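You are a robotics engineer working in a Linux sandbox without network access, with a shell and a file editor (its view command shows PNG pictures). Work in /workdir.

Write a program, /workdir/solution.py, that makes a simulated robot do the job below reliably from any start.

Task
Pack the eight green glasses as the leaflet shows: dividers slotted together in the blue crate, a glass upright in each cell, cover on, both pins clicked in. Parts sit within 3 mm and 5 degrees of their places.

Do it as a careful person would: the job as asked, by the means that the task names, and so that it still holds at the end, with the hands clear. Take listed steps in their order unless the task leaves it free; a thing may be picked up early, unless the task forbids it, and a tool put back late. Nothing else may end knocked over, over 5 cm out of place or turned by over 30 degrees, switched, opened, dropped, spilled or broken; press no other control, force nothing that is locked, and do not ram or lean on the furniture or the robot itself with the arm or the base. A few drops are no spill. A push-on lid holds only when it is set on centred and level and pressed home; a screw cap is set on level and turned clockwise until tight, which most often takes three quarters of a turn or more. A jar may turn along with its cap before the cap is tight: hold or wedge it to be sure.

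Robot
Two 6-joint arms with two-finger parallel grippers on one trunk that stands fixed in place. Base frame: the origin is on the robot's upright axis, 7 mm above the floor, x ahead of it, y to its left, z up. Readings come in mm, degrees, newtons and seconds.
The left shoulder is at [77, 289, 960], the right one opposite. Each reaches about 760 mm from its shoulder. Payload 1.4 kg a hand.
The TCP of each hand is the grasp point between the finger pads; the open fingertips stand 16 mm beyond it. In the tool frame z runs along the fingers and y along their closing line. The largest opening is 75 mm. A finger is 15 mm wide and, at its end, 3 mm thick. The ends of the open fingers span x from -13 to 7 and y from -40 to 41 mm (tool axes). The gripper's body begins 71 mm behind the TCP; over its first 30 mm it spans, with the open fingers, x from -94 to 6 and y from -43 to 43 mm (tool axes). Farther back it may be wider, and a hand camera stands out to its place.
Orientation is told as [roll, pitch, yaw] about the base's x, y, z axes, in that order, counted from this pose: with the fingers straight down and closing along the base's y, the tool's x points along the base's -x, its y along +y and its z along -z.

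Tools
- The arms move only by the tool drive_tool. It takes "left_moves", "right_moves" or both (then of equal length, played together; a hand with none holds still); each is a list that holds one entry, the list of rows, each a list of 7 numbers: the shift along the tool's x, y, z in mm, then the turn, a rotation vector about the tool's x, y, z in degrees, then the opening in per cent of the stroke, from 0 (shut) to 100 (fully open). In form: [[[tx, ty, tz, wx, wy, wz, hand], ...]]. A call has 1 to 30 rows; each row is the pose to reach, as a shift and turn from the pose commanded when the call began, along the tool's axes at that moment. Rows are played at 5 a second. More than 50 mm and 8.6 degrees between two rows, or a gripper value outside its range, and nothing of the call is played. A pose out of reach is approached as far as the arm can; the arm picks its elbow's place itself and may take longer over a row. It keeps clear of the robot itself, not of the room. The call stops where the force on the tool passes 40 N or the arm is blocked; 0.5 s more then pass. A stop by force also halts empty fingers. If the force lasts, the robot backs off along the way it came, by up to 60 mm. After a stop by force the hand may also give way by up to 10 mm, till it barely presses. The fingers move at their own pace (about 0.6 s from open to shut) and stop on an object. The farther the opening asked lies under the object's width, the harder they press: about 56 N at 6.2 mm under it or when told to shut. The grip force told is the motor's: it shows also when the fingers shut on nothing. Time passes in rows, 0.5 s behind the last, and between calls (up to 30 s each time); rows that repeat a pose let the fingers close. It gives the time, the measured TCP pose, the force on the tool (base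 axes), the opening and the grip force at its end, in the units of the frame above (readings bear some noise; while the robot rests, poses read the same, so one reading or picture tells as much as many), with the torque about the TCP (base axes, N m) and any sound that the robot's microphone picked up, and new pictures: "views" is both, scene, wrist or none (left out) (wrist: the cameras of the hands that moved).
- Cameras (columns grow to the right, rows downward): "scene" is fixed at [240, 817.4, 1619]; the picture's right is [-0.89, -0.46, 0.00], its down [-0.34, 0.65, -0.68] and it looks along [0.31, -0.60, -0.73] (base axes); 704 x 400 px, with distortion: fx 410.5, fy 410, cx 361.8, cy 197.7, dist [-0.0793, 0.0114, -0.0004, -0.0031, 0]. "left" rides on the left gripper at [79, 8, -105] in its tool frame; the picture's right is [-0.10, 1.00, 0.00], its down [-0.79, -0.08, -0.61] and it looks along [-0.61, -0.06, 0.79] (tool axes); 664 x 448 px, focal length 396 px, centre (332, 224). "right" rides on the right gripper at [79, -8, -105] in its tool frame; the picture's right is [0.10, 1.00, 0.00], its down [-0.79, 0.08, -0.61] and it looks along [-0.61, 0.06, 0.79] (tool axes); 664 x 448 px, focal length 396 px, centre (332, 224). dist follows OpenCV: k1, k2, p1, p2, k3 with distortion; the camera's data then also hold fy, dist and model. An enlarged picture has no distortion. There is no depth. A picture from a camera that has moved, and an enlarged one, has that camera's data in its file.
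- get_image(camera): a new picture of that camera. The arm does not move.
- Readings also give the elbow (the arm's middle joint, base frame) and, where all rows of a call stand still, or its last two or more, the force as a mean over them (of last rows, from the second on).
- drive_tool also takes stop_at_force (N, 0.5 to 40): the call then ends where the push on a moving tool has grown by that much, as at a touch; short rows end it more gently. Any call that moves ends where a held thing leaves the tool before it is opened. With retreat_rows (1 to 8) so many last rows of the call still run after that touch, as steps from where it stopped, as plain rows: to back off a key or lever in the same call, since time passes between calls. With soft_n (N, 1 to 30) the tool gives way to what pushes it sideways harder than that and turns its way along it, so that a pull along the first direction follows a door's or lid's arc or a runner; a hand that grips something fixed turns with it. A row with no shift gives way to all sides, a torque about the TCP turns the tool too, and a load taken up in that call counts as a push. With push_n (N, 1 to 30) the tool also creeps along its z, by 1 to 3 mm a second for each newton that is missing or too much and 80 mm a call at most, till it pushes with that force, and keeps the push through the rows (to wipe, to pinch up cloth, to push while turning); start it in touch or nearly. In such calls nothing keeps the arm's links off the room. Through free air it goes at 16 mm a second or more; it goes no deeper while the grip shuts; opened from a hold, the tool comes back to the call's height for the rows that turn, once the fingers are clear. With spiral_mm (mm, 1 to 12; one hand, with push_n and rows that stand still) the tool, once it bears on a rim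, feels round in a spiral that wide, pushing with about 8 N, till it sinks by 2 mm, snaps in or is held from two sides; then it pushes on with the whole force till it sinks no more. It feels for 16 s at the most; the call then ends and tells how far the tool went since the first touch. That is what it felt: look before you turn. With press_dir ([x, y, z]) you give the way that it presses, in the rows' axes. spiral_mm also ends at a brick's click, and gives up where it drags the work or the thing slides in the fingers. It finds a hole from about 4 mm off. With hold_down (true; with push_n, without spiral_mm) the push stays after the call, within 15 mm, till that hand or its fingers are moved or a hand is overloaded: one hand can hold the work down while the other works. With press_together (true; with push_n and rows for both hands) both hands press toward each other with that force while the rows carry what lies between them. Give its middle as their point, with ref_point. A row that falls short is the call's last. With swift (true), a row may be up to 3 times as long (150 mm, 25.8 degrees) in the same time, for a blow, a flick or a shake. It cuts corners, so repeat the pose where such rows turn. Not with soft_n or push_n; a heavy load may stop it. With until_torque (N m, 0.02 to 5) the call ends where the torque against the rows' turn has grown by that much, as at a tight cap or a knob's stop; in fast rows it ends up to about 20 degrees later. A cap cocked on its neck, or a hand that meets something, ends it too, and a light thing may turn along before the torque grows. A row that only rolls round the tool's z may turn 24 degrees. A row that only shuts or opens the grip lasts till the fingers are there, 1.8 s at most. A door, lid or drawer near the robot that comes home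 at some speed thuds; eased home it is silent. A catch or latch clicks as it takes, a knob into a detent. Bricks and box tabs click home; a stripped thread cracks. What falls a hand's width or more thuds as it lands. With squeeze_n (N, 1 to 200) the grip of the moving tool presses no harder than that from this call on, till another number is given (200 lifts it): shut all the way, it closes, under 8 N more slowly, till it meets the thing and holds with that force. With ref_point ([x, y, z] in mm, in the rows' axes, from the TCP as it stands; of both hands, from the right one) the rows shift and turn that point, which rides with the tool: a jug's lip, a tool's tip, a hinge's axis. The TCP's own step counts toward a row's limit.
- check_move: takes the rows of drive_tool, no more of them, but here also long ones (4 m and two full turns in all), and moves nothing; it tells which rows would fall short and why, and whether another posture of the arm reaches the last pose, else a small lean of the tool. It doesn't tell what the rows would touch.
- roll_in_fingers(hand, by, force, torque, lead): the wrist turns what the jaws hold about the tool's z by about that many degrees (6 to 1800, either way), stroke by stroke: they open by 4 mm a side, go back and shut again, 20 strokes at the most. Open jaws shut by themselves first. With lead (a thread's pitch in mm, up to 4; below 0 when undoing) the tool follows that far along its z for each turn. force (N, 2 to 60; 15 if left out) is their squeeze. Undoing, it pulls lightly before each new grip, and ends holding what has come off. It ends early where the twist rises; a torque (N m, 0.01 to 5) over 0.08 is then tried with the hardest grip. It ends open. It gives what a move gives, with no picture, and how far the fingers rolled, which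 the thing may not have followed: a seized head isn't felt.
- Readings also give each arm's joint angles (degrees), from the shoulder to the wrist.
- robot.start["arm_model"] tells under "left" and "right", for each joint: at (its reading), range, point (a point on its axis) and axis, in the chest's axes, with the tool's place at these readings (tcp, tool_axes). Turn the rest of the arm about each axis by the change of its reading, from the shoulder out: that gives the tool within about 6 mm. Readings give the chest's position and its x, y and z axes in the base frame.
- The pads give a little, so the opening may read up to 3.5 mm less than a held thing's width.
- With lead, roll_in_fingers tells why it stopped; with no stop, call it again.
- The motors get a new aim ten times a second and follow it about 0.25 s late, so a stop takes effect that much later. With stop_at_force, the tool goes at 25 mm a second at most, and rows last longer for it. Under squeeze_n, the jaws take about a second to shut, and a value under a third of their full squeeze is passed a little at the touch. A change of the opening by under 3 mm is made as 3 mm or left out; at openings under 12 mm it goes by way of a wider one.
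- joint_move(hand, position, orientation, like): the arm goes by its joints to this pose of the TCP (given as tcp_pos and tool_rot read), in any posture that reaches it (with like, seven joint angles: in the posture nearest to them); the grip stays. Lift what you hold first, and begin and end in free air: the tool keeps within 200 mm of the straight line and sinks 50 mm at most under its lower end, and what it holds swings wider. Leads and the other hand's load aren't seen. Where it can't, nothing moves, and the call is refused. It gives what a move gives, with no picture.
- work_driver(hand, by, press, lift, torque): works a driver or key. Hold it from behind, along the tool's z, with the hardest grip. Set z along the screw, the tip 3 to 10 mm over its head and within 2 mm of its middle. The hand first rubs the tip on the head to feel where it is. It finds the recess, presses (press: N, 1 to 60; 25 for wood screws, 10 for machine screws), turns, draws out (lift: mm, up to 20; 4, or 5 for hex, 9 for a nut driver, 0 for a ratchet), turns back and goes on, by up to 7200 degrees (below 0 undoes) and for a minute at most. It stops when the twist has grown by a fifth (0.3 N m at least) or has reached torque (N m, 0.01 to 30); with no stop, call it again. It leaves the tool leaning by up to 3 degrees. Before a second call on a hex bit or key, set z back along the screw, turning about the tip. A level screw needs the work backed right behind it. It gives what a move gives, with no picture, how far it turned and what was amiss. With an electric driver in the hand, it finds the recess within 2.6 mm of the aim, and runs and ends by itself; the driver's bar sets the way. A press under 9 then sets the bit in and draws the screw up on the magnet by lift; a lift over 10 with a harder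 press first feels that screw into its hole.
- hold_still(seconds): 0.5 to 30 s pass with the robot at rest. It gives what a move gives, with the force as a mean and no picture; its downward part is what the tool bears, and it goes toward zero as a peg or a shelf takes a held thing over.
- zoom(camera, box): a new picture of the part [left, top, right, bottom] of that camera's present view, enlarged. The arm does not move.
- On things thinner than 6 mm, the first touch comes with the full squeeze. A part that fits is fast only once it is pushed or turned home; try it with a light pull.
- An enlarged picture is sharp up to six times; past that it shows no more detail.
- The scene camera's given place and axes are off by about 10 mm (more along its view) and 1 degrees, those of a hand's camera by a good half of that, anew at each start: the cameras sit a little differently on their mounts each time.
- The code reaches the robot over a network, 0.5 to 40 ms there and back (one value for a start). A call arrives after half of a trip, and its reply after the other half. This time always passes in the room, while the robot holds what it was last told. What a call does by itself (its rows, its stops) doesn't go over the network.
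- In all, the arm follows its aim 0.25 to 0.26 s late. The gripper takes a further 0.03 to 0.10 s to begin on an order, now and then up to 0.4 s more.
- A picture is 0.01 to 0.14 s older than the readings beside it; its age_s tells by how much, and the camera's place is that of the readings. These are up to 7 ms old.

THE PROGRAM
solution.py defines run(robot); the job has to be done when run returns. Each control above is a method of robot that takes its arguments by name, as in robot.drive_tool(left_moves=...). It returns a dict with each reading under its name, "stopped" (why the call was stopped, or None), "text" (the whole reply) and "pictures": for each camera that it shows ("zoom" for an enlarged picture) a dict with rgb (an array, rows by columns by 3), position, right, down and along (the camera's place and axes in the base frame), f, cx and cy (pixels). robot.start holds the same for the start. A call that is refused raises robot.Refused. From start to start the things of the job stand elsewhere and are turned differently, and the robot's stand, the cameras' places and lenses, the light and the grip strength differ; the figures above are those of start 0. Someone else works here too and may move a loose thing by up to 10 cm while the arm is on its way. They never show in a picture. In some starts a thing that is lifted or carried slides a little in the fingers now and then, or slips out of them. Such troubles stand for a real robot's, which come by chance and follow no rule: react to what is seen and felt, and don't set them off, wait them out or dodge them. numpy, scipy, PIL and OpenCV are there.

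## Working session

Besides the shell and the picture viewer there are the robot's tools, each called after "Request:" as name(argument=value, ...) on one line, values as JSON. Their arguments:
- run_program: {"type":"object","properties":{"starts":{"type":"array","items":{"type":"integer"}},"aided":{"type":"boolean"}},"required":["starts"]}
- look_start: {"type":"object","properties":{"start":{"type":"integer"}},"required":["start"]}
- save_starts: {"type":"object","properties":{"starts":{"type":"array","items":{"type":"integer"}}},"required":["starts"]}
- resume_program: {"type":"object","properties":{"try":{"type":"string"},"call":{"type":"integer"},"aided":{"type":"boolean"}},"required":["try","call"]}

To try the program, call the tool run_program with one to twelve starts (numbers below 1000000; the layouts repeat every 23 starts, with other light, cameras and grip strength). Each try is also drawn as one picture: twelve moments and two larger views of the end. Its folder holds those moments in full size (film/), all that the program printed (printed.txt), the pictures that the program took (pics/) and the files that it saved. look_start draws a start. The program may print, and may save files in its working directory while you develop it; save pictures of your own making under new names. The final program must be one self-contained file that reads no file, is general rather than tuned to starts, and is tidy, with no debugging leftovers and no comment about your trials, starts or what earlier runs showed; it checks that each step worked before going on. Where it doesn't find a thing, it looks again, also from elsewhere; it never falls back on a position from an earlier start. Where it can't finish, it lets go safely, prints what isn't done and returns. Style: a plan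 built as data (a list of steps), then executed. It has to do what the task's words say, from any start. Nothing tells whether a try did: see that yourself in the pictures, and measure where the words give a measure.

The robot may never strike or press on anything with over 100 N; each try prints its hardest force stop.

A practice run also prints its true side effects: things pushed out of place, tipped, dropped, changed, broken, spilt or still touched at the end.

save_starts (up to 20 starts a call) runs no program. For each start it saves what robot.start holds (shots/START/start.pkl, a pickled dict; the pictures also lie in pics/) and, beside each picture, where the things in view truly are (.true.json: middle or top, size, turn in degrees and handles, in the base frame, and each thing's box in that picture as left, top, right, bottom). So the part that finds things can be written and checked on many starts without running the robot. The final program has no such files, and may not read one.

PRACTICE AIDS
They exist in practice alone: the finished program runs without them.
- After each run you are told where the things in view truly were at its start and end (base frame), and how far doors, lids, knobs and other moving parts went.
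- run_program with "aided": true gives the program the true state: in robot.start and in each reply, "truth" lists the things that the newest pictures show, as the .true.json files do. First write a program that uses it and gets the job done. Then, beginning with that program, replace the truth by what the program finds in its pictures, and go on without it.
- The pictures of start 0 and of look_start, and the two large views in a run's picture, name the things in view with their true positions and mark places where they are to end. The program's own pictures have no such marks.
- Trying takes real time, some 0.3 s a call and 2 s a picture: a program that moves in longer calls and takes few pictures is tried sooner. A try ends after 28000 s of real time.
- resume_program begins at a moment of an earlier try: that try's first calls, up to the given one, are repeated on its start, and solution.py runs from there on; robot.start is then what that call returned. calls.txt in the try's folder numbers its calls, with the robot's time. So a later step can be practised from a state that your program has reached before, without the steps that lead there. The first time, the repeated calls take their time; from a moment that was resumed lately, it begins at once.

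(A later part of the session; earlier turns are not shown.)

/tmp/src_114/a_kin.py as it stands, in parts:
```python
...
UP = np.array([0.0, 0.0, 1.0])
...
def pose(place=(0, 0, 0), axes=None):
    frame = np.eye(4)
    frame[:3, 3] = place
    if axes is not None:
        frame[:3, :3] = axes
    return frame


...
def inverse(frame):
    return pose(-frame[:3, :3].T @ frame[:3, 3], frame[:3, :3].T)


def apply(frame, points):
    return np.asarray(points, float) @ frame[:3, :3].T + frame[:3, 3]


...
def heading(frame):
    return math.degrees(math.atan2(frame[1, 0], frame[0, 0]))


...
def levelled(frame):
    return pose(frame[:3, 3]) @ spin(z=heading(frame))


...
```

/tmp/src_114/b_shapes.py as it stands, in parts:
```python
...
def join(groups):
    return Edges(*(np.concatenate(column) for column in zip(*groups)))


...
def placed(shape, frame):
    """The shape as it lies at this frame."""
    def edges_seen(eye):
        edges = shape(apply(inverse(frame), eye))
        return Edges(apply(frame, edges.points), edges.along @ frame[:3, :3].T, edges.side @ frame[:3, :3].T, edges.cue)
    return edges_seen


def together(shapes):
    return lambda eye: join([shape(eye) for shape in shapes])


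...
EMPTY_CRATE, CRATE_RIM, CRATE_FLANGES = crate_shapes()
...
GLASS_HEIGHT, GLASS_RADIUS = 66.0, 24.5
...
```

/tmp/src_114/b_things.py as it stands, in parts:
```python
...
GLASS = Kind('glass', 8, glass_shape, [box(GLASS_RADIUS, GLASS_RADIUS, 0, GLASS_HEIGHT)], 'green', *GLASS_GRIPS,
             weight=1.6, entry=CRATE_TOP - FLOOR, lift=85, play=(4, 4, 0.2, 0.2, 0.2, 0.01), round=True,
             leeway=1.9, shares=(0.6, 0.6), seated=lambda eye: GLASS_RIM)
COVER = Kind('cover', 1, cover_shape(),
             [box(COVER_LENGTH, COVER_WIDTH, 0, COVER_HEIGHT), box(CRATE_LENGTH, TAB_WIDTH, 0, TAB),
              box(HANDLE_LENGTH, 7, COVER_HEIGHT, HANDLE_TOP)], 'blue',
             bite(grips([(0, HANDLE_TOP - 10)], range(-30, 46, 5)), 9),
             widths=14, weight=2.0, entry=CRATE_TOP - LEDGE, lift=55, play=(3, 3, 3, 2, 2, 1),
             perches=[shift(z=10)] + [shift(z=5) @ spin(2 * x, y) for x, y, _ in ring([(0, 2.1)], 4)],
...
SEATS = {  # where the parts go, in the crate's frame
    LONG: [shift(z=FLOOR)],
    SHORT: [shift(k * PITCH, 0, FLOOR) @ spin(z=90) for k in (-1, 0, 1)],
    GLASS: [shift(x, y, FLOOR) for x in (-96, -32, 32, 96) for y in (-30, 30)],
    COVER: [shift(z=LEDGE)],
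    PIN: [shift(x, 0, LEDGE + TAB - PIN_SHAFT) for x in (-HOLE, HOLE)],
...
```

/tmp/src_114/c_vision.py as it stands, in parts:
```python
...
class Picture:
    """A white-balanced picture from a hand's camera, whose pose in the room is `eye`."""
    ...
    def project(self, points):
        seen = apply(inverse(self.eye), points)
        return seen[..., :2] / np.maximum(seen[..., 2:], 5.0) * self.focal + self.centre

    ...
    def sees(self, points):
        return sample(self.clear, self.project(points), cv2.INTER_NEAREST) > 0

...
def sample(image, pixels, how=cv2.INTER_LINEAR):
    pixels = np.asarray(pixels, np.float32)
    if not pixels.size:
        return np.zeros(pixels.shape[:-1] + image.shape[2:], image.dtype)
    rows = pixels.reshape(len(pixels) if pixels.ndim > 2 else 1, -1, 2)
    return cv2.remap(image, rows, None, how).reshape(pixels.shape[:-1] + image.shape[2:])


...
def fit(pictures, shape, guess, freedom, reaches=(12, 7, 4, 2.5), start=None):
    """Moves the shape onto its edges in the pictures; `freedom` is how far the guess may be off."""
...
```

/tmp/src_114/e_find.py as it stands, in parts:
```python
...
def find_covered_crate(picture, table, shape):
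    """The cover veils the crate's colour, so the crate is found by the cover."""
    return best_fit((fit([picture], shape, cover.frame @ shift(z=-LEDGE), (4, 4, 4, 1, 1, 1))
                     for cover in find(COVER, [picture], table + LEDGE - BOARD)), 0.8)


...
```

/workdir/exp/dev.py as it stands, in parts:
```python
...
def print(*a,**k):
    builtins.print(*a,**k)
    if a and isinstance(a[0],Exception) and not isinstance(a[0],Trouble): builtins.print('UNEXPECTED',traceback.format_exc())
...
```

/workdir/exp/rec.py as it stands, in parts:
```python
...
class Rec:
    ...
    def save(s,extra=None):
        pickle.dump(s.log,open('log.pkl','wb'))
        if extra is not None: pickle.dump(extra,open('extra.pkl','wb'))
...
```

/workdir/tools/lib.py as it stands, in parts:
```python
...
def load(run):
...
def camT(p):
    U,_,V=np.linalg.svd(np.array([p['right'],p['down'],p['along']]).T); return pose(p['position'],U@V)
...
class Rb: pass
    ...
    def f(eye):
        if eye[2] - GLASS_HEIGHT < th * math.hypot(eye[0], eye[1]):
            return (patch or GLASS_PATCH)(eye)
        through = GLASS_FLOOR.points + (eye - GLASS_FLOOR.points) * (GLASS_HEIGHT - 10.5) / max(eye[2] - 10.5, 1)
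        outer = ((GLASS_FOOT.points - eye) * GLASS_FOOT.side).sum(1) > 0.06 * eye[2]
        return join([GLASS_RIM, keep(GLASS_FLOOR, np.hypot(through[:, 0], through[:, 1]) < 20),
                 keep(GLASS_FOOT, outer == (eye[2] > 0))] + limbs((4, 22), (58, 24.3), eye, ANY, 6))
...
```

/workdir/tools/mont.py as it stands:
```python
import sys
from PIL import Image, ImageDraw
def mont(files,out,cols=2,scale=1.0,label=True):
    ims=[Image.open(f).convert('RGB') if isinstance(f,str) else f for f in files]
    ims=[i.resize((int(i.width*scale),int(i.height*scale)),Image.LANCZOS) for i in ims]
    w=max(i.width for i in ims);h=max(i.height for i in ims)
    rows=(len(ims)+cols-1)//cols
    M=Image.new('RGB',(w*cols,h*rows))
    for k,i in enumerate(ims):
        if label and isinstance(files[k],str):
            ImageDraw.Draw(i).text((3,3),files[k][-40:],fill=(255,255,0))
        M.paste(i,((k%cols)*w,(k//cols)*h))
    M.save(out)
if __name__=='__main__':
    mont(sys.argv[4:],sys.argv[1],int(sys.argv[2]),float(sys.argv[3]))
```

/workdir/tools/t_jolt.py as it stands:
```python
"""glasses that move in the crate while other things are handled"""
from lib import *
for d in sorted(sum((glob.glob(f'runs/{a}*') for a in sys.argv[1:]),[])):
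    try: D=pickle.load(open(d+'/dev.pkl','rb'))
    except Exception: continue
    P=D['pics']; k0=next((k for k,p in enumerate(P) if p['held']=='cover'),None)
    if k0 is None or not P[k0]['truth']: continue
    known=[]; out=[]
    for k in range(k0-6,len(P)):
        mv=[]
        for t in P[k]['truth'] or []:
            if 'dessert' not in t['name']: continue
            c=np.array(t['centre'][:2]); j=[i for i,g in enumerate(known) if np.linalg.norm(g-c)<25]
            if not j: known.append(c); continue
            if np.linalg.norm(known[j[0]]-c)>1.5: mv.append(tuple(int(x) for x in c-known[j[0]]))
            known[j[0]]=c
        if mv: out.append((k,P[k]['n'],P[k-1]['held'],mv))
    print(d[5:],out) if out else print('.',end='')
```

```bash
cd /workdir; sed -n 149,190p src/c_vision.py; sed -n 40,70p src/e_find.py; sed -n 98,114p src/e_find.py; sed -n 95,103p src/f_bench.py; sed -n 190,260p src/h_scene.py; sed -n 1,30p src/b_shapes.py; cat src/j_run.py
```

```text
def fit(pictures, shape, guess, freedom, reaches=(12, 7, 4, 2.5), start=None):
    """Moves the shape onto its edges in the pictures; `freedom` is how far the guess may be off."""
    frame = guess if start is None else start
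    prior = np.diag(1 / np.square([*freedom, 0.25]))  # the last unknown is how far edges bleed, in pixels
    for reach in reaches:
        found = [(p, seek_edges(p, shape, frame, reach)) for p in pictures]
        found = [(p, edges) for p, edges in found if edges]
        if not found:
            return Fit(guess, 0.0, 0, np.linalg.inv(prior)[:6, :6])
        signed, bleed = np.concatenate([edges[3] != ANY for _, edges in found]), 0.0
        for _ in range(4):
            error, slope = map(np.concatenate, zip(*(misfit(p, frame, *edges[:3]) for p, edges in found)))
            slope, left = np.c_[slope, signed], error - bleed * signed
            weighted = slope.T / (1 + (3 * left / reach) ** 2) ** 2 * (2.5 / reach) ** 2
            spread = np.linalg.inv(weighted @ slope + prior)
            *change, bleed = spread @ (weighted @ error - prior @ np.r_[difference(guess, frame), 0])
            frame = frame @ nudge(change)
    count = int((abs(left) < 0.4 * reach).sum())
    return Fit(frame, count / sum(edges[4] for _, edges in found), count, spread[:6, :6])


def refit(picture, shape, guess, slack, freedom, jumps=(), margin=0.06):
    """Fits a shape whose edges may be `slack` mm from the guess; a jump away from it has to gain by the margin."""
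    reach = max(slack * picture.scale(guess[:3, 3]), 4)
    reaches = np.geomspace(reach, 2.5, 2 + int(2 * math.log(reach / 2.5)))
    first = fit([picture], shape, guess, freedom, reaches)
    others = [fit([picture], shape, guess @ jump, freedom, reaches) for jump in jumps if first.share < 0.97 - margin]
    better = [other for other in others if other.share > first.share + margin and other.count > first.count]
    return max(better, key=lambda found: found.share, default=first)
            break
    return best


def find_crate(picture, table, shape, slack):
    """The best fit of the crate, which is pale in glare; `slack` is how many degrees the camera may be off."""
    return fit_crate(picture, 'blue', table, shape, slack) or fit_crate(picture, 'pale blue', table, shape, slack)


def fit_crate(picture, colour, table, shape, slack):
    blue, seen = COARSE.flatten(picture, mask(picture, colour), table + 30)
    votes = blue - 0.4 * seen
    spots = np.stack(np.meshgrid(*[np.arange(-50, 51) * COARSE.cell] * 2, indexing='ij'), -1)
    guesses = []
    for yaw in range(0, 180, 6):
        beyond = (abs(spots @ turn((0, 0, yaw))[:2, :2]) - [CRATE_LENGTH, CRATE_WIDTH]).max(-1)
        score = cv2.filter2D(votes, -1, np.float32(2 * (beyond < 0)) - (beyond < 16), borderType=cv2.BORDER_CONSTANT)
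        best = np.unravel_index(score.argmax(), score.shape)
        guesses.append((score[best], shift(*COARSE.xy[best], table) @ spin(z=yaw)))
    score, guess = max(guesses, key=lambda pair: pair[0])
    if score < 400:
        return None
    toward = unit(picture.eye[:3, 3] - guess[:3, 3])
    freedom = (40, 40, 40, slack, slack, 10)
    starts = (pose(nearer * toward) @ guess @ shift(along) @ spin(z=yaw)
              for yaw, nearer, along in itertools.product((0, -5, 5), (0, -22, 22), (0, -18, 18)))
    found = best_fit((fit([picture], shape, guess, freedom, (20, 14, 10, 7, 5, 3.5, 2.5, 2.5), start)
                      for start in starts), 0.86)
    return found if found.share > 0.72 and found.count > 90 else None


def find_covers(kind, picture, table, rolls=(0,), pitches=(0,)):
    cells = footprint(picture, mask(picture, 'blue'), table + BOARD + np.array([47, 53, 59]))
    turns = [spin(z=yaw) for yaw in (0, -5, 5)] + [spin(y=pitch) @ spin(x=roll) for pitch in pitches for roll in rolls][1:]
    for middle, yaw, length, width in patches(cells, 60):
        if 45 < length < 100 and width < 36:
            handle = shift(*middle, table + BOARD + 53) @ spin(z=yaw)
            found = best_fit((fit([picture], placed(kind.shape, shift(z=-53)), handle @ off, (8, 8, 6, 4, 3, 6),
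                                  (16, 11, 7, 4, 2.5)) for off in turns), 0.8)
            yield found._replace(frame=found.frame @ shift(z=-53))


def find_covered_crate(picture, table, shape):
    """The cover veils the crate's colour, so the crate is found by the cover."""
    return best_fit((fit([picture], shape, cover.frame @ shift(z=-LEDGE), (4, 4, 4, 1, 1, 1))
                     for cover in find(COVER, [picture], table + LEDGE - BOARD)), 0.8)


    def crate_shape(self):
        """What shows of the crate as it is packed by now."""
        if not self.packed:
            return EMPTY_CRATE
        covers = [placed(COVER.shape, thing.seat) for thing in self.packed if thing.kind is COVER]
        dividers = [placed(thing.kind.seated, thing.seat) for thing in self.packed if thing.kind in (LONG, SHORT)]
        return together([CRATE_FLANGES, *covers] if covers else [CRATE_RIM, *dividers])

    def set_crate(self, frame):
            return False
        thing.frame = found.frame @ inverse(centre)
        return True

    def see_crate(self, arm, picture, slack, least=0.55):
        """Updates the crate's pose from a picture; tells whether it is within `slack` mm of where it was."""
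        hulls = [apply(arm.tool @ arm.hold, arm.held.kind.opaque)] if arm.held else []
        jumps = [pose(spot) for spot in ring([(0, min(2 * slack, 9))]) if slack > 1]
        found = refit(picture.without(hulls), self.bench.crate_shape(), self.bench.crate.frame, slack,
                      np.array([1, 1, 1, 0.2, 0.2, 0.3]) * slack / 2, jumps)
        if found.share < least or found.count < 45 * least:
            return False
        self.bench.set_crate(found.frame)
        return True

    def locate_crate(self, arm):
        """Finds the crate anew, wherever it may be; gives the picture that shows it."""
        crate = self.bench.crate
        picture = self.bench.look(arm, apply(crate.frame, CRATE_POINTS), (290, 350))
        if not self.see_crate(arm, picture, 10, 0.7):
            picture, found = self.search_crate(arm, crate.frame)
            self.bench.set_crate(found.frame)
        return picture

    def seat_seen(self, picture, thing):
        """Where the picture shows a packed thing, in the crate's frame, or None."""
        kind, crate = thing.kind, self.bench.crate.frame
        found = refit(picture, kind.seated, thing.frame, 5, kind.play, kind.perches)
        if found.share < 0.5 or found.count < (22 if kind is GLASS else 10):
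            return None
        if kind is COVER:
            crate = shift(z=self.bench.table - crate[2, 3]) @ levelled(crate)
            crate = refit(picture, CRATE_FLANGES, crate, 4, (2, 2, 1, 0.4, 0.4, 0.7)).frame
        return inverse(crate) @ found.frame

    def confirm(self, arm, thing, picture=None):
        """Gives the frame in which a packed thing is seen. If it sits amiss, that is noted; if it is not seen, it is lost."""
        def looks():
            yield from [picture] if picture else []
            for side in SIDES:
                arm.opening = STROKE
                look = self.bench.look(arm, thing.hull, (250, 300), thing.best_side(ARM_FOOT[arm.hand]) + side)
                yield look if self.see_crate(arm, look, 7) else self.locate_crate(arm)

        seen, amiss = None, False
        for look in looks():
            seen = self.seat_seen(look, thing)
            if seen is not None:
                miss = np.linalg.norm(difference(thing.seat, seen).reshape(2, 3), axis=1).max()
                amiss = thing.kind is not PIN and miss > thing.leeway
                if look is not picture or not amiss:
                    break
        if seen is None:
            self.bench.lose(thing, thing.frame)
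            raise Trouble(f'the {thing.kind.name} does not show in its seat')
        if amiss:
            thing.seat, thing.frame = seen, self.bench.crate.frame @ seen
        thing.leeway += 0.2
        return self.bench.crate.frame @ seen

# ---------------------------------------------------------------- shapes
# A shape tells which of its edges an eye sees. An edge sample is a point, the edge's direction,
# the side on which its cue is the stronger, and that cue.

Edges = namedtuple('Edges', 'points along side cue')
ANY, BRIGHT, DARK, YELLOW, RED, GREEN, RIM = range(7)
CUE_WEIGHTS = np.array([[0, 0, 0, 0], [0.58, 0.58, 0.58, 0], [-0.75, -0.55, -0.2, 0], [0.4, 0.3, -0.7, 0],
                        [0, -0.7, -0.7, 0], [0, 0, 0, 1], [0, 0, 0, 1]], np.float32)


def join(groups):
    return Edges(*(np.concatenate(column) for column in zip(*groups)))


def keep(edges, chosen):
    return Edges(*(column[chosen] for column in edges))


def line(start, end, side, cue, step=4.5):
    start, end = np.array(start, float), np.array(end, float)
    count = max(1, round(np.linalg.norm(end - start) / step))
    points = start + np.outer((np.arange(count) + 0.5) / count, end - start)
    return Edges(points, np.tile(unit(end - start), (count, 1)), np.tile(side, (count, 1)), np.full(count, cue))


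def circle(centre, radius, sign, cue, count):
    angle = (np.arange(count) + 0.5) * 2 * np.pi / count
    out = np.stack([np.cos(angle), np.sin(angle), 0 * angle], 1)
    return Edges(centre + radius * out, np.cross(UP, out), sign * out, np.full(count, cue))


# ---------------------------------------------------------------- the plan
# Each step is repeated until it tells that it is done.

PLAN = [
    ('calibrate the arms', Packer.get_ready),
    ('find the parts', Packer.survey),
    ('slot the long divider into the crate', Packer.fill, LONG),
    ('slot the short dividers onto it', Packer.fill, SHORT),
    ('stand a glass in each cell', Packer.fill, GLASS),
    ('put the cover on', Packer.fill, COVER),
    ('click both pins in', Packer.fill, PIN),
    ('take the hands away', Packer.clear_hands),
]


def perform(packer, action, *arguments):
    """Tells whether the step got done."""
    mishaps = 0
    for _ in range(36):
        try:
            if mishaps:
                packer.recover()
            if action(packer, *arguments):
                return True
            mishaps = 0
        except Exception as trouble:  # whatever it is, the hand is freed and the step is tried again
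            print(trouble)
            mishaps += 1
            if mishaps == 6:
                break
    return False


def run(robot):
    packer = Packer(robot)
    for number, (_, *step) in enumerate(PLAN):
        if not perform(packer, *step):
            undone = PLAN[number:-1] if perform(packer, Packer.clear_hands) else PLAN[number:]
            print('Not done:', '; '.join(name for name, *_ in undone) or 'nothing')
            return
```

```bash
cd /workdir; timeout 60 python3 tools/t_jolt.py 09 10 11 2>&1 | tail -30; for s in 346 348; do echo == $s; tail -130 runs/114_start$s/calls.txt | awk '{printf "%s%s ", $1, ($4=="get_image"?"P":($4=="drive_tool"?"":$4))}'; echo; done
```

```text
......100_start215 [(190, 634, 'pin', [(0, 2), (0, 3), (-1, 3)])]
......101_start185 [(28, 657, 'pin', [(1, 2), (2, 1)]), (29, 660, 'pin', [(-2, -2), (-2, -2), (-1, -2), (-1, -2), (-2, -2), (-1, -2), (-2, -1), (-2, -1)]), (50, 754, 'pin', [(-1, 2), (0, 2)]), (51, 778, 'pin', [(-1, 2), (-2, 3), (-3, 3), (-2, 2), (-1, 2), (0, 2)]), (52, 797, 'pin', [(-2, 4), (-3, 5), (-3, 3), (-2, 1), (-2, 2)])]
102_start128 [(227, 1239, 'pin', [(-2, -2), (-3, -2), (-2, -1), (-2, -1), (0, -2), (0, -2)])]
102_start152 [(183, 829, 'pin', [(-3, -1), (-2, 0), (-4, -3), (-2, -1), (-3, 0), (-4, -2)])]
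102_start160 [(224, 1204, 'pin', [(-2, 0), (-2, 1)])]
102_start162 [(193, 620, None, [(2, 2), (1, 2), (1, 2), (1, 2)]), (197, 855, 'pin', [(-7, -3), (-4, -1), (1, 4), (0, 3), (-5, -4), (1, 2)]), (215, 1136, 'pin', [(-1, -2), (0, -2), (-1, -4), (0, -2), (-1, -2)]), (219, 1154, None, [(-2, -3)])]
102_start172 [(226, 1046, 'pin', [(1, -3), (1, -2), (2, -3)])]
102_start215 [(270, 1288, 'pin', [(0, -2), (0, -2), (0, 2), (1, -2)])]
102_start222 [(223, 987, 'pin', [(0, 3), (-1, 2), (-1, 5), (0, 3)])]
102_start223 [(203, 899, 'pin', [(1, -2), (1, -3), (0, -6), (1, -4), (1, -2)])]
102_start224 [(191, 855, 'pin', [(-2, 1), (-6, -2), (-2, -2), (-13, -2), (-11, -2), (-6, 2), (-12, 2), (-9, 2)])]
.102_start226 [(195, 838, 'pin', [(-2, 0), (-1, 3), (-2, 3)]), (210, 1119, 'pin', [(-9, 1), (-6, 1), (-12, 1), (-6, 4), (-9, 5), (-12, 4)])]
102_start227 [(189, 883, 'pin', [(2, 6), (4, 6), (0, 7), (3, 8), (0, 9), (1, 11), (-1, 13)])]
............== 346
666P 667 668 669 670 671 672 673P 674 675P 676 677P 678 679P 680 681 682 683P 684 685 686 687 688 689P 690 691 692 693P 694 695P 696 697 698 699P 700 701P 702 703 704 705 706 707 708P 709 710P 711 712 713P 714 715P 716 717 718 719 720 721 722 723 724 725P 726 727P 728 729P 730 731 732 733P 734 735 736 737P 738 739P 740 741 742 743 744 745 746 747P 748 749 750P 751 752 753 754P 755 756 757 758P 759 760P 761 762 763 764P 765 766 767 768P 769 770 771 772 773 774 775P 776 777 778P 779 780 781P 782 783 784P 785 786 787 788 789 790 791 792 793P 794 795 
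== 348
531P 532 533 534 535P 536 537 538 539P 540 541P 542 543 544 545 546 547 548 549P 550 551P 552 553 554 555P 556 557 558 559P 560 561P 562 563 564 565P 566 567 568P 569 570 571 572 573 574 575P 576 577P 578 579 580P 581 582P 583 584 585 586 587 588 589 590 591 592 593P 594 595P 596 597P 598 599 600 601P 602 603 604 605P 606 607P 608 609 610 611 612 613 614 615 616P 617 618P 619 620 621 622P 623 624 625 626P 627 628P 629 630 631 632P 633 634P 635 636 637 638 639 640 641P 642 643P 644 645 646P 647 648P 649 650 651 652 653 654 655 656 657 658P 659 660 
```

```bash
cd /workdir; nproc; cat > tools/t_when.py <<'E'
from lib import *
from multiprocessing import Pool
run=sys.argv[1]; N=int(sys.argv[2])
fs=sorted(glob.glob(run+'/pics/*_[lr]*.png'),key=lambda f:int(os.path.basename(f).split('_')[0]))[-N:]
shape=together([CRATE_FLANGES,placed(COVER.shape,SEATS[COVER][0])])
def load1(f):
    d=json.load(open(f[:-3]+'json')); d['rgb']=np.array(Image.open(f).convert('RGB')); return d
def enh(f):
    im=np.float32(load1(f)['rgb']); im=cv2.GaussianBlur(im,(0,0),0.8)
    g=im[...,1]-im[...,2]+0.35*im.mean(2); g=g-cv2.GaussianBlur(g,(0,0),14)
    v=np.clip(128+g*16,0,255).astype(np.uint8); v=np.dstack([v]*3).copy(); cv2.putText(v,os.path.basename(f),(4,24),0,.8,(255,0,0),2); return v
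sel=[f for f in fs if os.path.basename(f).split('_')[0] in sys.argv[4:]] or fs
V=[enh(f) for f in sel]; V+=[V[0]*0]*(-len(V)%3)
Image.fromarray(np.vstack([np.hstack(V[i:i+3]) for i in range(0,len(V),3)])).save(sys.argv[3])
E
python3 tools/t_when.py runs/114_start349 40 /tmp/w349.png 590 599 626 630 636 645 682 693 700 702 707 717; for r in runs/103* runs/104* runs/105*; do echo == $r; grep -v "  fit" $r/out.txt | tail -22 | cut -c1-330; done 2>/dev/null | head -120
```

```text
2
== runs/103_start228
[657 879s p192] see_held -> width 19.7 true-est [0.  6.  1.2] yaw -32.2 tilt 95/93.7
[657 879s p192] SET_DOWN [ 434.2 -174.5  757.3]
[659 881s p193] see_held -> width 19.7 true-est [0.3 2.7 1.8] yaw 9.2 tilt 89/87.4
[670 902s p194] ROUTE call 670 cpu 48
[670 902s p194] TAKE left pin [ 410.7 -174.9  755.1] tilt 87 lean 37 cost 6.6 grip 4
[678 912s p196] take -> width 19.4 lag [-0.1  0.7 -0.7  0.5  0.1 -0.2]
[680 913s p197] see_held -> width 19.4 true-est [-0.1  1.7  1. ] yaw 22.0 tilt 87/86.0
[682 918s p198] see_held -> width 19.4 true-est [ 0.7 -4.1 -1.3] yaw -9.7 tilt 1/0.6
[686 922s p199] see_held -> width 19.4 true-est [ 0.6 -0.2  0.8] yaw -9.1 tilt 1/0.7
[689 924s p200] see_held -> width 19.4 true-est [1.6 0.5 0.8] yaw -9.2 tilt 2/0.5
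[691 928s p200] press -> 10 [519.8 233.1 802.7] [-3.8, -0.7, 7.4]
[691 928s p200] offer -> True (0, 0, 0) 3.7
[696 936s p201] insert -> TRUE [array([ 0.1, -0.8,  5. ,  2. ])]
[696 936s p201] CLICK_IN call 696 cpu 49
[709 949s p204] press -> 8 [522.1 222.3 826.9] [-2.4, -0.8, 7.6]
[710 951s p204] press -> 12 [523.  222.1 825.5] [2.9, -0.2, 12.8]
[711 952s p204] TEXT drive_tool None heard: snap
[711 952s p204] press -> 15 [521.  222.2 821.1] [1.1, 0.6, 15.2]
[713 955s p204] click_in -> left lean 11 True [ 0.1 -0.8  5.   2. ]
[713 955s p204] LOCATE_CRATE left
[715 958s p205] locate_crate -> [431.9  97.3 740.2] 54.941852141674765
[717 962s p205] cpu 49
== runs/103_start229
[804 1072s p226] see_held -> width 17.5 true-est [ 1.1 -0.  -1.1] yaw -22.9 tilt 89/88.5
[812 1084s p227] ROUTE call 812 cpu 52
[812 1084s p227] TAKE right pin [ 446.2 -464.9  759.7] tilt 88 lean 32 cost 4.2 grip 15
[824 1097s p230] take -> width 19.2 lag [ 0.1  0.1 -0.  -0.   0.3  0.2]
[826 1099s p231] see_held -> width 19.2 true-est [ 3.3  1.  -1.4] yaw -5.0 tilt 87/88.4
[828 1103s p232] see_held -> width 19.2 true-est [-2.3 -2.4  1.9] yaw 28.3 tilt 0/0.4
[832 1108s p233] see_held -> width 19.2 true-est [-1.5  0.2  2.9] yaw 27.8 tilt 1/0.7
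[836 1110s p234] see_held -> width 19.2 true-est [-1.4 -1.   3.5] yaw 27.9 tilt 0/0.4
[840 1113s p235] see_held -> width 19.2 true-est [-1.8 -1.1  2.1] yaw 27.9 tilt 1/0.6
[843 1114s p236] see_held -> width 19.2 true-est [-1.6 -0.6  2.3] yaw 27.9 tilt 0/0.3
[845 1119s p236] press -> 10 [490.8 -89.5 819.8] [-1.1, 0.3, 7.9]
[845 1119s p236] offer -> True (0, 0, 0) 0.7
[850 1126s p237] insert -> TRUE [array([-1.2, -0.4,  5. ,  2. ])]
[850 1126s p237] CLICK_IN call 850 cpu 53
[862 1139s p240] press -> 8 [493.6 -80.4 837.5] [-2.3, -0.3, 7.3]
[863 1141s p240] press -> 12 [493.7 -79.8 835.6] [2.7, 1.0, 13.4]
[864 1142s p240] TEXT drive_tool None heard: snap
[864 1142s p240] press -> 15 [492.7 -80.5 831.8] [-4.5, -2.7, 13.7]
[866 1146s p240] click_in -> right lean 10 True [-1.2 -0.4  5.   2. ]
[866 1146s p240] LOCATE_CRATE right
[868 1148s p241] locate_crate -> [502.2  71.6 751.5] 85.31823901430981
[870 1153s p241] cpu 53
== runs/103_start230
[845 1104s p234] see_held -> width 7.0 true-est [ 0.3 -0.3 -2. ] yaw -43.8 tilt 86/87.4
[856 1128s p235] ROUTE call 856 cpu 74
[856 1128s p235] TAKE left pin [537.4  14.5 745.2] tilt 88 lean 32 cost 4.2 grip 15
[871 1144s p238] take -> width 19.6 lag [ 0.1 -0.3  1.1 -0.6 -0.2  0.1]
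[873 1146s p239] see_held -> width 19.6 true-est [-1.1  1.1 -1.3] yaw 33.3 tilt 87/86.4
[875 1152s p240] see_held -> width 19.6 true-est [-0.   0.3  1.2] yaw -9.1 tilt 1/0.9
[880 1157s p241] see_held -> width 19.6 true-est [2.  1.1 1.1] yaw -9.8 tilt 1/0.9
[885 1160s p242] see_held -> width 19.6 true-est [0.7 2.1 0.6] yaw -9.6 tilt 1/0.2
[893 1166s p243] see_held -> width 19.6 true-est [0.6 1.3 0.3] yaw -9.5 tilt 1/0.3
[895 1170s p243] press -> 10 [392.2 202.6 808.7] [1.6, 0.7, 6.8]
[895 1170s p243] offer -> True (0, 0, 0) 3.0
[900 1177s p244] insert -> TRUE [array([ 0.8, -0.8,  5. ,  2. ])]
[900 1177s p244] CLICK_IN call 900 cpu 75
[923 1196s p249] press -> 8 [394.9 192.6 824.6] [1.5, -0.8, 8.6]
[924 1197s p249] press -> 12 [395.  192.9 823.3] [0.9, 0.2, 11.5]
[925 1198s p249] press -> 15 [395.1 192.5 822.6] [-0.1, 0.3, 13.7]
[926 1200s p249] TEXT drive_tool None heard: snap
[926 1200s p249] press -> 18 [394.3 193.6 818.4] [-0.2, 0.4, 16.1]
[928 1203s p249] click_in -> left lean 4 True [ 0.8 -0.8  5.   2. ]
[928 1203s p249] LOCATE_CRATE left
[930 1208s p250] locate_crate -> [405.3  41.1 737.5] -84.27501753923407
[933 1217s p250] cpu 75
== runs/103_start231
[738 957s p215] see_held -> width 19.6 true-est [-1.1  4.1  1. ] yaw -6.8 tilt 87/88.8
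[738 957s p215] SET_DOWN [354.5 -65.1 754.2]
[740 961s p216] see_held -> width 19.6 true-est [-0.7 -0.5  1.2] yaw -7.3 tilt 86/87.2
[749 972s p217] ROUTE call 749 cpu 53
[750 979s p217] TAKE left pin [343.  -47.6 753.1] tilt 88 lean 32 cost 5.8 grip 15
[761 993s p220] take -> width 19.6 lag [-0.   0.3 -0.  -0.3  0.1 -0.1]
[763 995s p221] see_held -> width 19.2 true-est [1.1 3.5 1. ] yaw -6.3 tilt 87/86.9
[765 1000s p222] see_held -> width 19.4 true-est [0.5 0.2 1.1] yaw 13.3 tilt 2/1.1
[770 1006s p223] see_held -> width 19.2 true-est [ 1.1 -1.2  2. ] yaw 13.2 tilt 1/0.5
[772 1010s p223] press -> 10 [525.9 -25.  814.1] [2.9, -0.9, 8.2]
[772 1010s p223] offer -> True (0, 0, 0) -0.6
[777 1017s p224] insert -> TRUE [array([ 0.6, -2.2,  4. ,  3. ])]
[777 1017s p224] CLICK_IN call 777 cpu 53
[791 1038s p227] press -> 8 [524.5 -33.6 830.4] [1.1, 0.9, 8.4]
[792 1039s p227] press -> 12 [524.1 -34.3 829.3] [1.1, 1.7, 12.6]
[793 1041s p227] press -> 15 [522.5 -35.1 827.8] [1.2, 0.9, 14.9]
[794 1042s p227] TEXT drive_tool None heard: snap
[794 1042s p227] press -> 18 [521.2 -34.9 823.6] [1.9, 2.2, 16.5]
[796 1046s p227] click_in -> right lean 19 True [ 0.6 -2.2  4.   3. ]
[796 1046s p227] LOCATE_CRATE right
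[798 1050s p228] locate_crate -> [ 422.1 -146.8  745.2] 48.027185365120175
[800 1057s p228] cpu 54
== runs/103_start232
[681 934s p203] see_held -> width 19.2 true-est [-3.3 -3.7  0.1] yaw -6.3 tilt 88/87.0
[689 947s p204] ROUTE call 689 cpu 71
[689 947s p204] TAKE left pin [535.6 161.3 742.4] tilt 88 lean 32 cost 3.8 grip 15
[697 958s p206] take -> width 19.1 lag [0.1 0.3 0.1 0.1 0.  0. ]
[699 960s p207] see_held -> width 19.1 true-est [-4.7 -3.4 -0.2] yaw -13.7 tilt 87/87.2
[701 966s p208] see_held -> width 19.1 true-est [-1.7 -1.   2.8] yaw 9.4 tilt 4/2.5
[705 970s p209] see_held -> width 19.1 true-est [-1.1 -1.6  2.2] yaw 8.7 tilt 2/0.6
[707 971s p210] see_held -> width 19.1 true-est [-0.5 -1.6  1.1] yaw 9.1 tilt 1/0.1
[709 976s p210] press -> 10 [354.4 203.3 804.6] [0.4, -1.8, 8.2]
[709 976s p210] offer -> True (0, 0, 0) 0.9
[714 983s p211] insert -> TRUE [array([-0.2, -0.7,  5. ,  2. ])]
[714 983s p211] CLICK_IN call 714 cpu 72
[724 994s p214] press -> 8 [356.9 196.2 822.1] [-0.8, 0.9, 7.2]
[725 995s p214] press -> 12 [355.9 196.8 820.9] [-1.1, 0.0, 12.9]
[726 996s p214] press -> 15 [355.6 196.9 820.2] [0.2, 0.4, 15.6]
[727 998s p214] press -> 18 [355.5 197.1 819.6] [-1.0, 0.0, 18.8]
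[728 999s p214] TEXT drive_tool None heard: snap
[728 999s p214] press -> 21 [355.8 197.  815.6] [-0.3, -1.6, 19.7]
[730 1002s p214] click_in -> left lean 4 True [-0.2 -0.7  5.   2. ]
[730 1002s p214] LOCATE_CRATE left
[732 1004s p215] locate_crate -> [368.   42.8 734.4] -84.5408748941174
[734 1009s p215] cpu 72
== runs/103_start235
[648 873s p195] CARRY pin 1 call 648 cpu 59
[651 880s p196] ROUTE call 651 cpu 60
[651 880s p196] TAKE right pin [ 308.1 -407.1  774.5] tilt 0 lean 15 cost 2.5 grip 0
[659 891s p198] take -> width 19.6 lag [ 0.1  0.2 -0.2  0.2  0.1 -0.4]
```

View /tmp/w349.png

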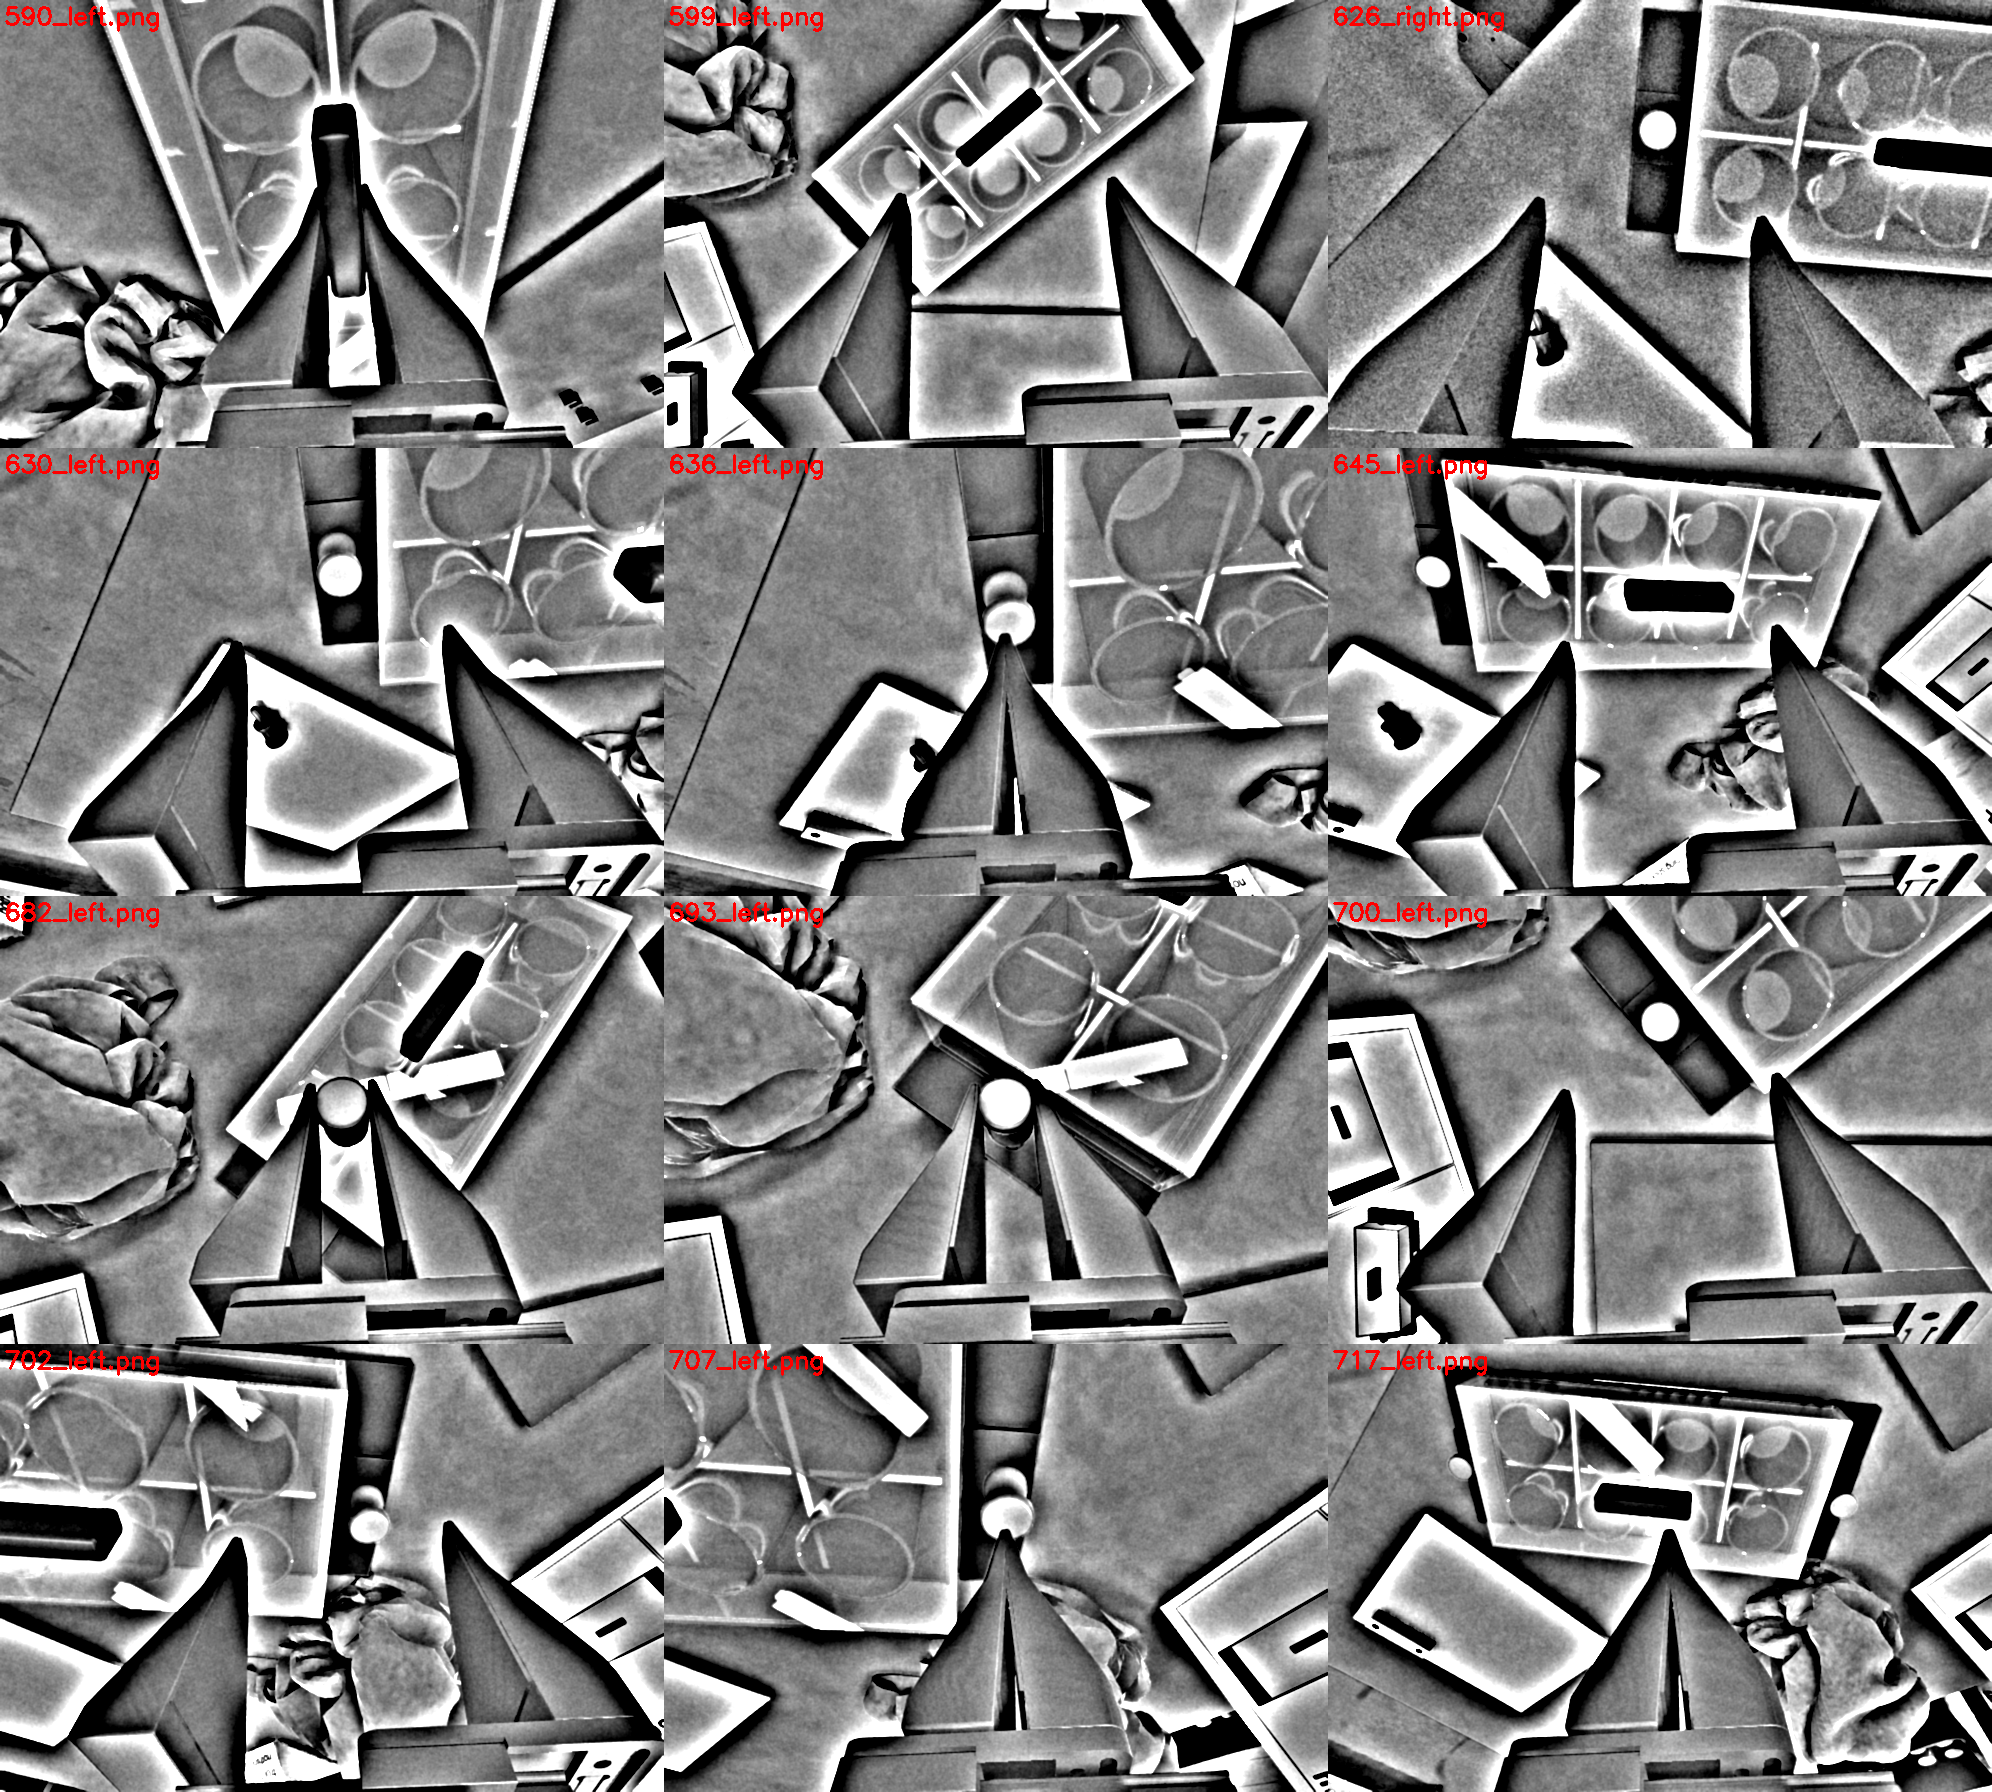

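```bash
cd /workdir; cat > tools/t_when2.py <<'E'
from lib import *
run=sys.argv[1]; N=int(sys.argv[2])
fs=sorted(glob.glob(run+'/pics/*_[lr]*.png'),key=lambda f:int(os.path.basename(f).split('_')[0]))[-N:]
calls=[l.split()[0] for l in open(run+'/calls.txt') if 'get_image' in l][-N:]
shape=together([CRATE_FLANGES,placed(COVER.shape,SEATS[COVER][0])])
def pic(f):
    d=json.load(open(f[:-3]+'json')); d['rgb']=np.array(Image.open(f).convert('RGB')); p=Picture(d,camT(d),1)
    im=cv2.GaussianBlur(np.float32(d['rgb']),(0,0),0.8)
    dark=np.uint8((im.max(2)<95)&(np.ptp(im,axis=2)<16)); p.clear[cv2.dilate(cv2.erode(dark,np.ones((5,5))),np.ones((11,11)))>0]=0
    g=im[...,1]-im[...,2]+0.35*im.mean(2); p.g=np.clip(g-cv2.GaussianBlur(g,(0,0),3),-2.5,2.5); return p
last=pic(fs[-1]); C=max((find_covered_crate(last,t,shape) for t in (725,740,755)),key=lambda f:f.share*f.count); print('crate',C.frame[:3,3],heading(C.frame),C.share,C.count)
C=levelled(C.frame); corr={}
a=np.linspace(0,2*np.pi,72,endpoint=False); R=np.c_[np.cos(a),np.sin(a),0*a]*(GLASS_RADIUS-0.9)
O=np.array([(x,y,0) for x in np.arange(-9,9.1,.75) for y in np.arange(-9,9.1,.75)])
out=[]
for f,n in list(zip(fs,calls))[::-1]:
    p=pic(f); h=f.split('_')[-1]
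    if p.sees(apply(C,np.array([s[:3,3] for s in SEATS[GLASS]])+UP*60)).sum()<2: continue
    def go(K): return fit([p],shape,p.eye@K@inverse(p.eye)@C,(15,15,15,4,4,4),(24,16,10,6,4,2.5))
    K0=corr.get(h,np.eye(4)); best=None
    for s in [(0,0,0),(9,0,0),(-9,0,0),(0,9,0),(0,-9,0),(0,0,12),(0,0,-12),(14,14,0),(-14,14,0),(14,-14,0),(-14,-14,0),(25,0,0),(-25,0,0),(0,25,0),(0,-25,0)]:
        F=go(pose(s)@K0)
        if best is None or F.share*F.count>best.share*best.count: best=F
        if best.share>.85: break
    if best.share<.62: continue
    corr[h]=inverse(p.eye)@best.frame@inverse(C)@p.eye; row=[]
    for s in SEATS[GLASS]:
        X=apply(best.frame,s[:3,3]+UP*GLASS_HEIGHT+O[:,None]+R[None]); vis=p.sees(X.reshape(-1,3)).reshape(X.shape[:2])
        sc=(sample(p.g,p.project(X))*vis).mean(1); k=sc.argmax()
        row.append('%4.1f,%4.1f'%tuple(O[k,:2]) if sc[k]>.55 and vis[k].mean()>.5 else '    .    ')
    out.append('%s c%s %.2f | '%(os.path.basename(f)[:5],n,best.share)+' | '.join(row))
print(run); print('\n'.join(out[::-1]))
E
(timeout 50 python3 tools/t_when2.py runs/114_start349 34 > /tmp/a.txt 2>&1 & timeout 50 python3 tools/t_when2.py runs/114_start348 44 > /tmp/b.txt 2>&1 & timeout 50 python3 tools/t_when2.py runs/114_start346 50 > /tmp/c.txt 2>&1; wait); cat /tmp/a.txt /tmp/b.txt /tmp/c.txt
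```

```text
crate [405.87 195.91 732.36] 54.73096104735921 0.912568306010929 334
Traceback (most recent call last):
  File "/workdir/tools/t_when2.py", line 28, in <module>
    X=apply(best.frame,s[:3,3]+UP*GLASS_HEIGHT+O[:,None]+R[None]); vis=p.sees(X.reshape(-1,3)).reshape(X.shape[:2])
                                                                       ~~~~~~^^^^^^^^^^^^^^^^^
  File "/workdir/src/c_vision.py", line 43, in sees
    return sample(self.clear, self.project(points), cv2.INTER_NEAREST) > 0
           ~~~~~~^^^^^^^^^^^^^^^^^^^^^^^^^^^^^^^^^^^^^^^^^^^^^^^^^^^^^
  File "/workdir/src/c_vision.py", line 81, in sample
    return cv2.remap(image, rows, None, how).reshape(pixels.shape[:-1] + image.shape[2:])
           ~~~~~~~~~^^^^^^^^^^^^^^^^^^^^^^^^
cv2.error: OpenCV(4.12.0) /io/opencv/modules/imgproc/src/imgwarp.cpp:1713: error: (-215:Assertion failed) dst.cols < SHRT_MAX && dst.rows < SHRT_MAX && src.cols < SHRT_MAX && src.rows < SHRT_MAX in function 'remap'

Traceback (most recent call last):
  File "/workdir/tools/t_when2.py", line 11, in <module>
    last=pic(fs[-1]); C=max((find_covered_crate(last,t,shape) for t in (725,740,755)),key=lambda f:f.share*f.count); print('crate',C.frame[:3,3],heading(C.frame),C.share,C.count)
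                        ~~~^^^^^^^^^^^^^^^^^^^^^^^^^^^^^^^^^^^^^^^^^^^^^^^^^^^^^^^^^^^^^^^^^^^^^^^^^^^^^^^^^^^^^^^^
  File "/workdir/tools/t_when2.py", line 11, in <lambda>
    last=pic(fs[-1]); C=max((find_covered_crate(last,t,shape) for t in (725,740,755)),key=lambda f:f.share*f.count); print('crate',C.frame[:3,3],heading(C.frame),C.share,C.count)
                                                                                                   ^^^^^^^
AttributeError: 'NoneType' object has no attribute 'share'
crate [ 413.29 -129.4   740.99] 43.58652849982352 0.9049079754601227 295
Traceback (most recent call last):
  File "/workdir/tools/t_when2.py", line 28, in <module>
    X=apply(best.frame,s[:3,3]+UP*GLASS_HEIGHT+O[:,None]+R[None]); vis=p.sees(X.reshape(-1,3)).reshape(X.shape[:2])
                                                                       ~~~~~~^^^^^^^^^^^^^^^^^
  File "/workdir/src/c_vision.py", line 43, in sees
    return sample(self.clear, self.project(points), cv2.INTER_NEAREST) > 0
           ~~~~~~^^^^^^^^^^^^^^^^^^^^^^^^^^^^^^^^^^^^^^^^^^^^^^^^^^^^^
  File "/workdir/src/c_vision.py", line 81, in sample
    return cv2.remap(image, rows, None, how).reshape(pixels.shape[:-1] + image.shape[2:])
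           ~~~~~~~~~^^^^^^^^^^^^^^^^^^^^^^^^
cv2.error: OpenCV(4.12.0) /io/opencv/modules/imgproc/src/imgwarp.cpp:1713: error: (-215:Assertion failed) dst.cols < SHRT_MAX && dst.rows < SHRT_MAX && src.cols < SHRT_MAX && src.rows < SHRT_MAX in function 'remap'
```

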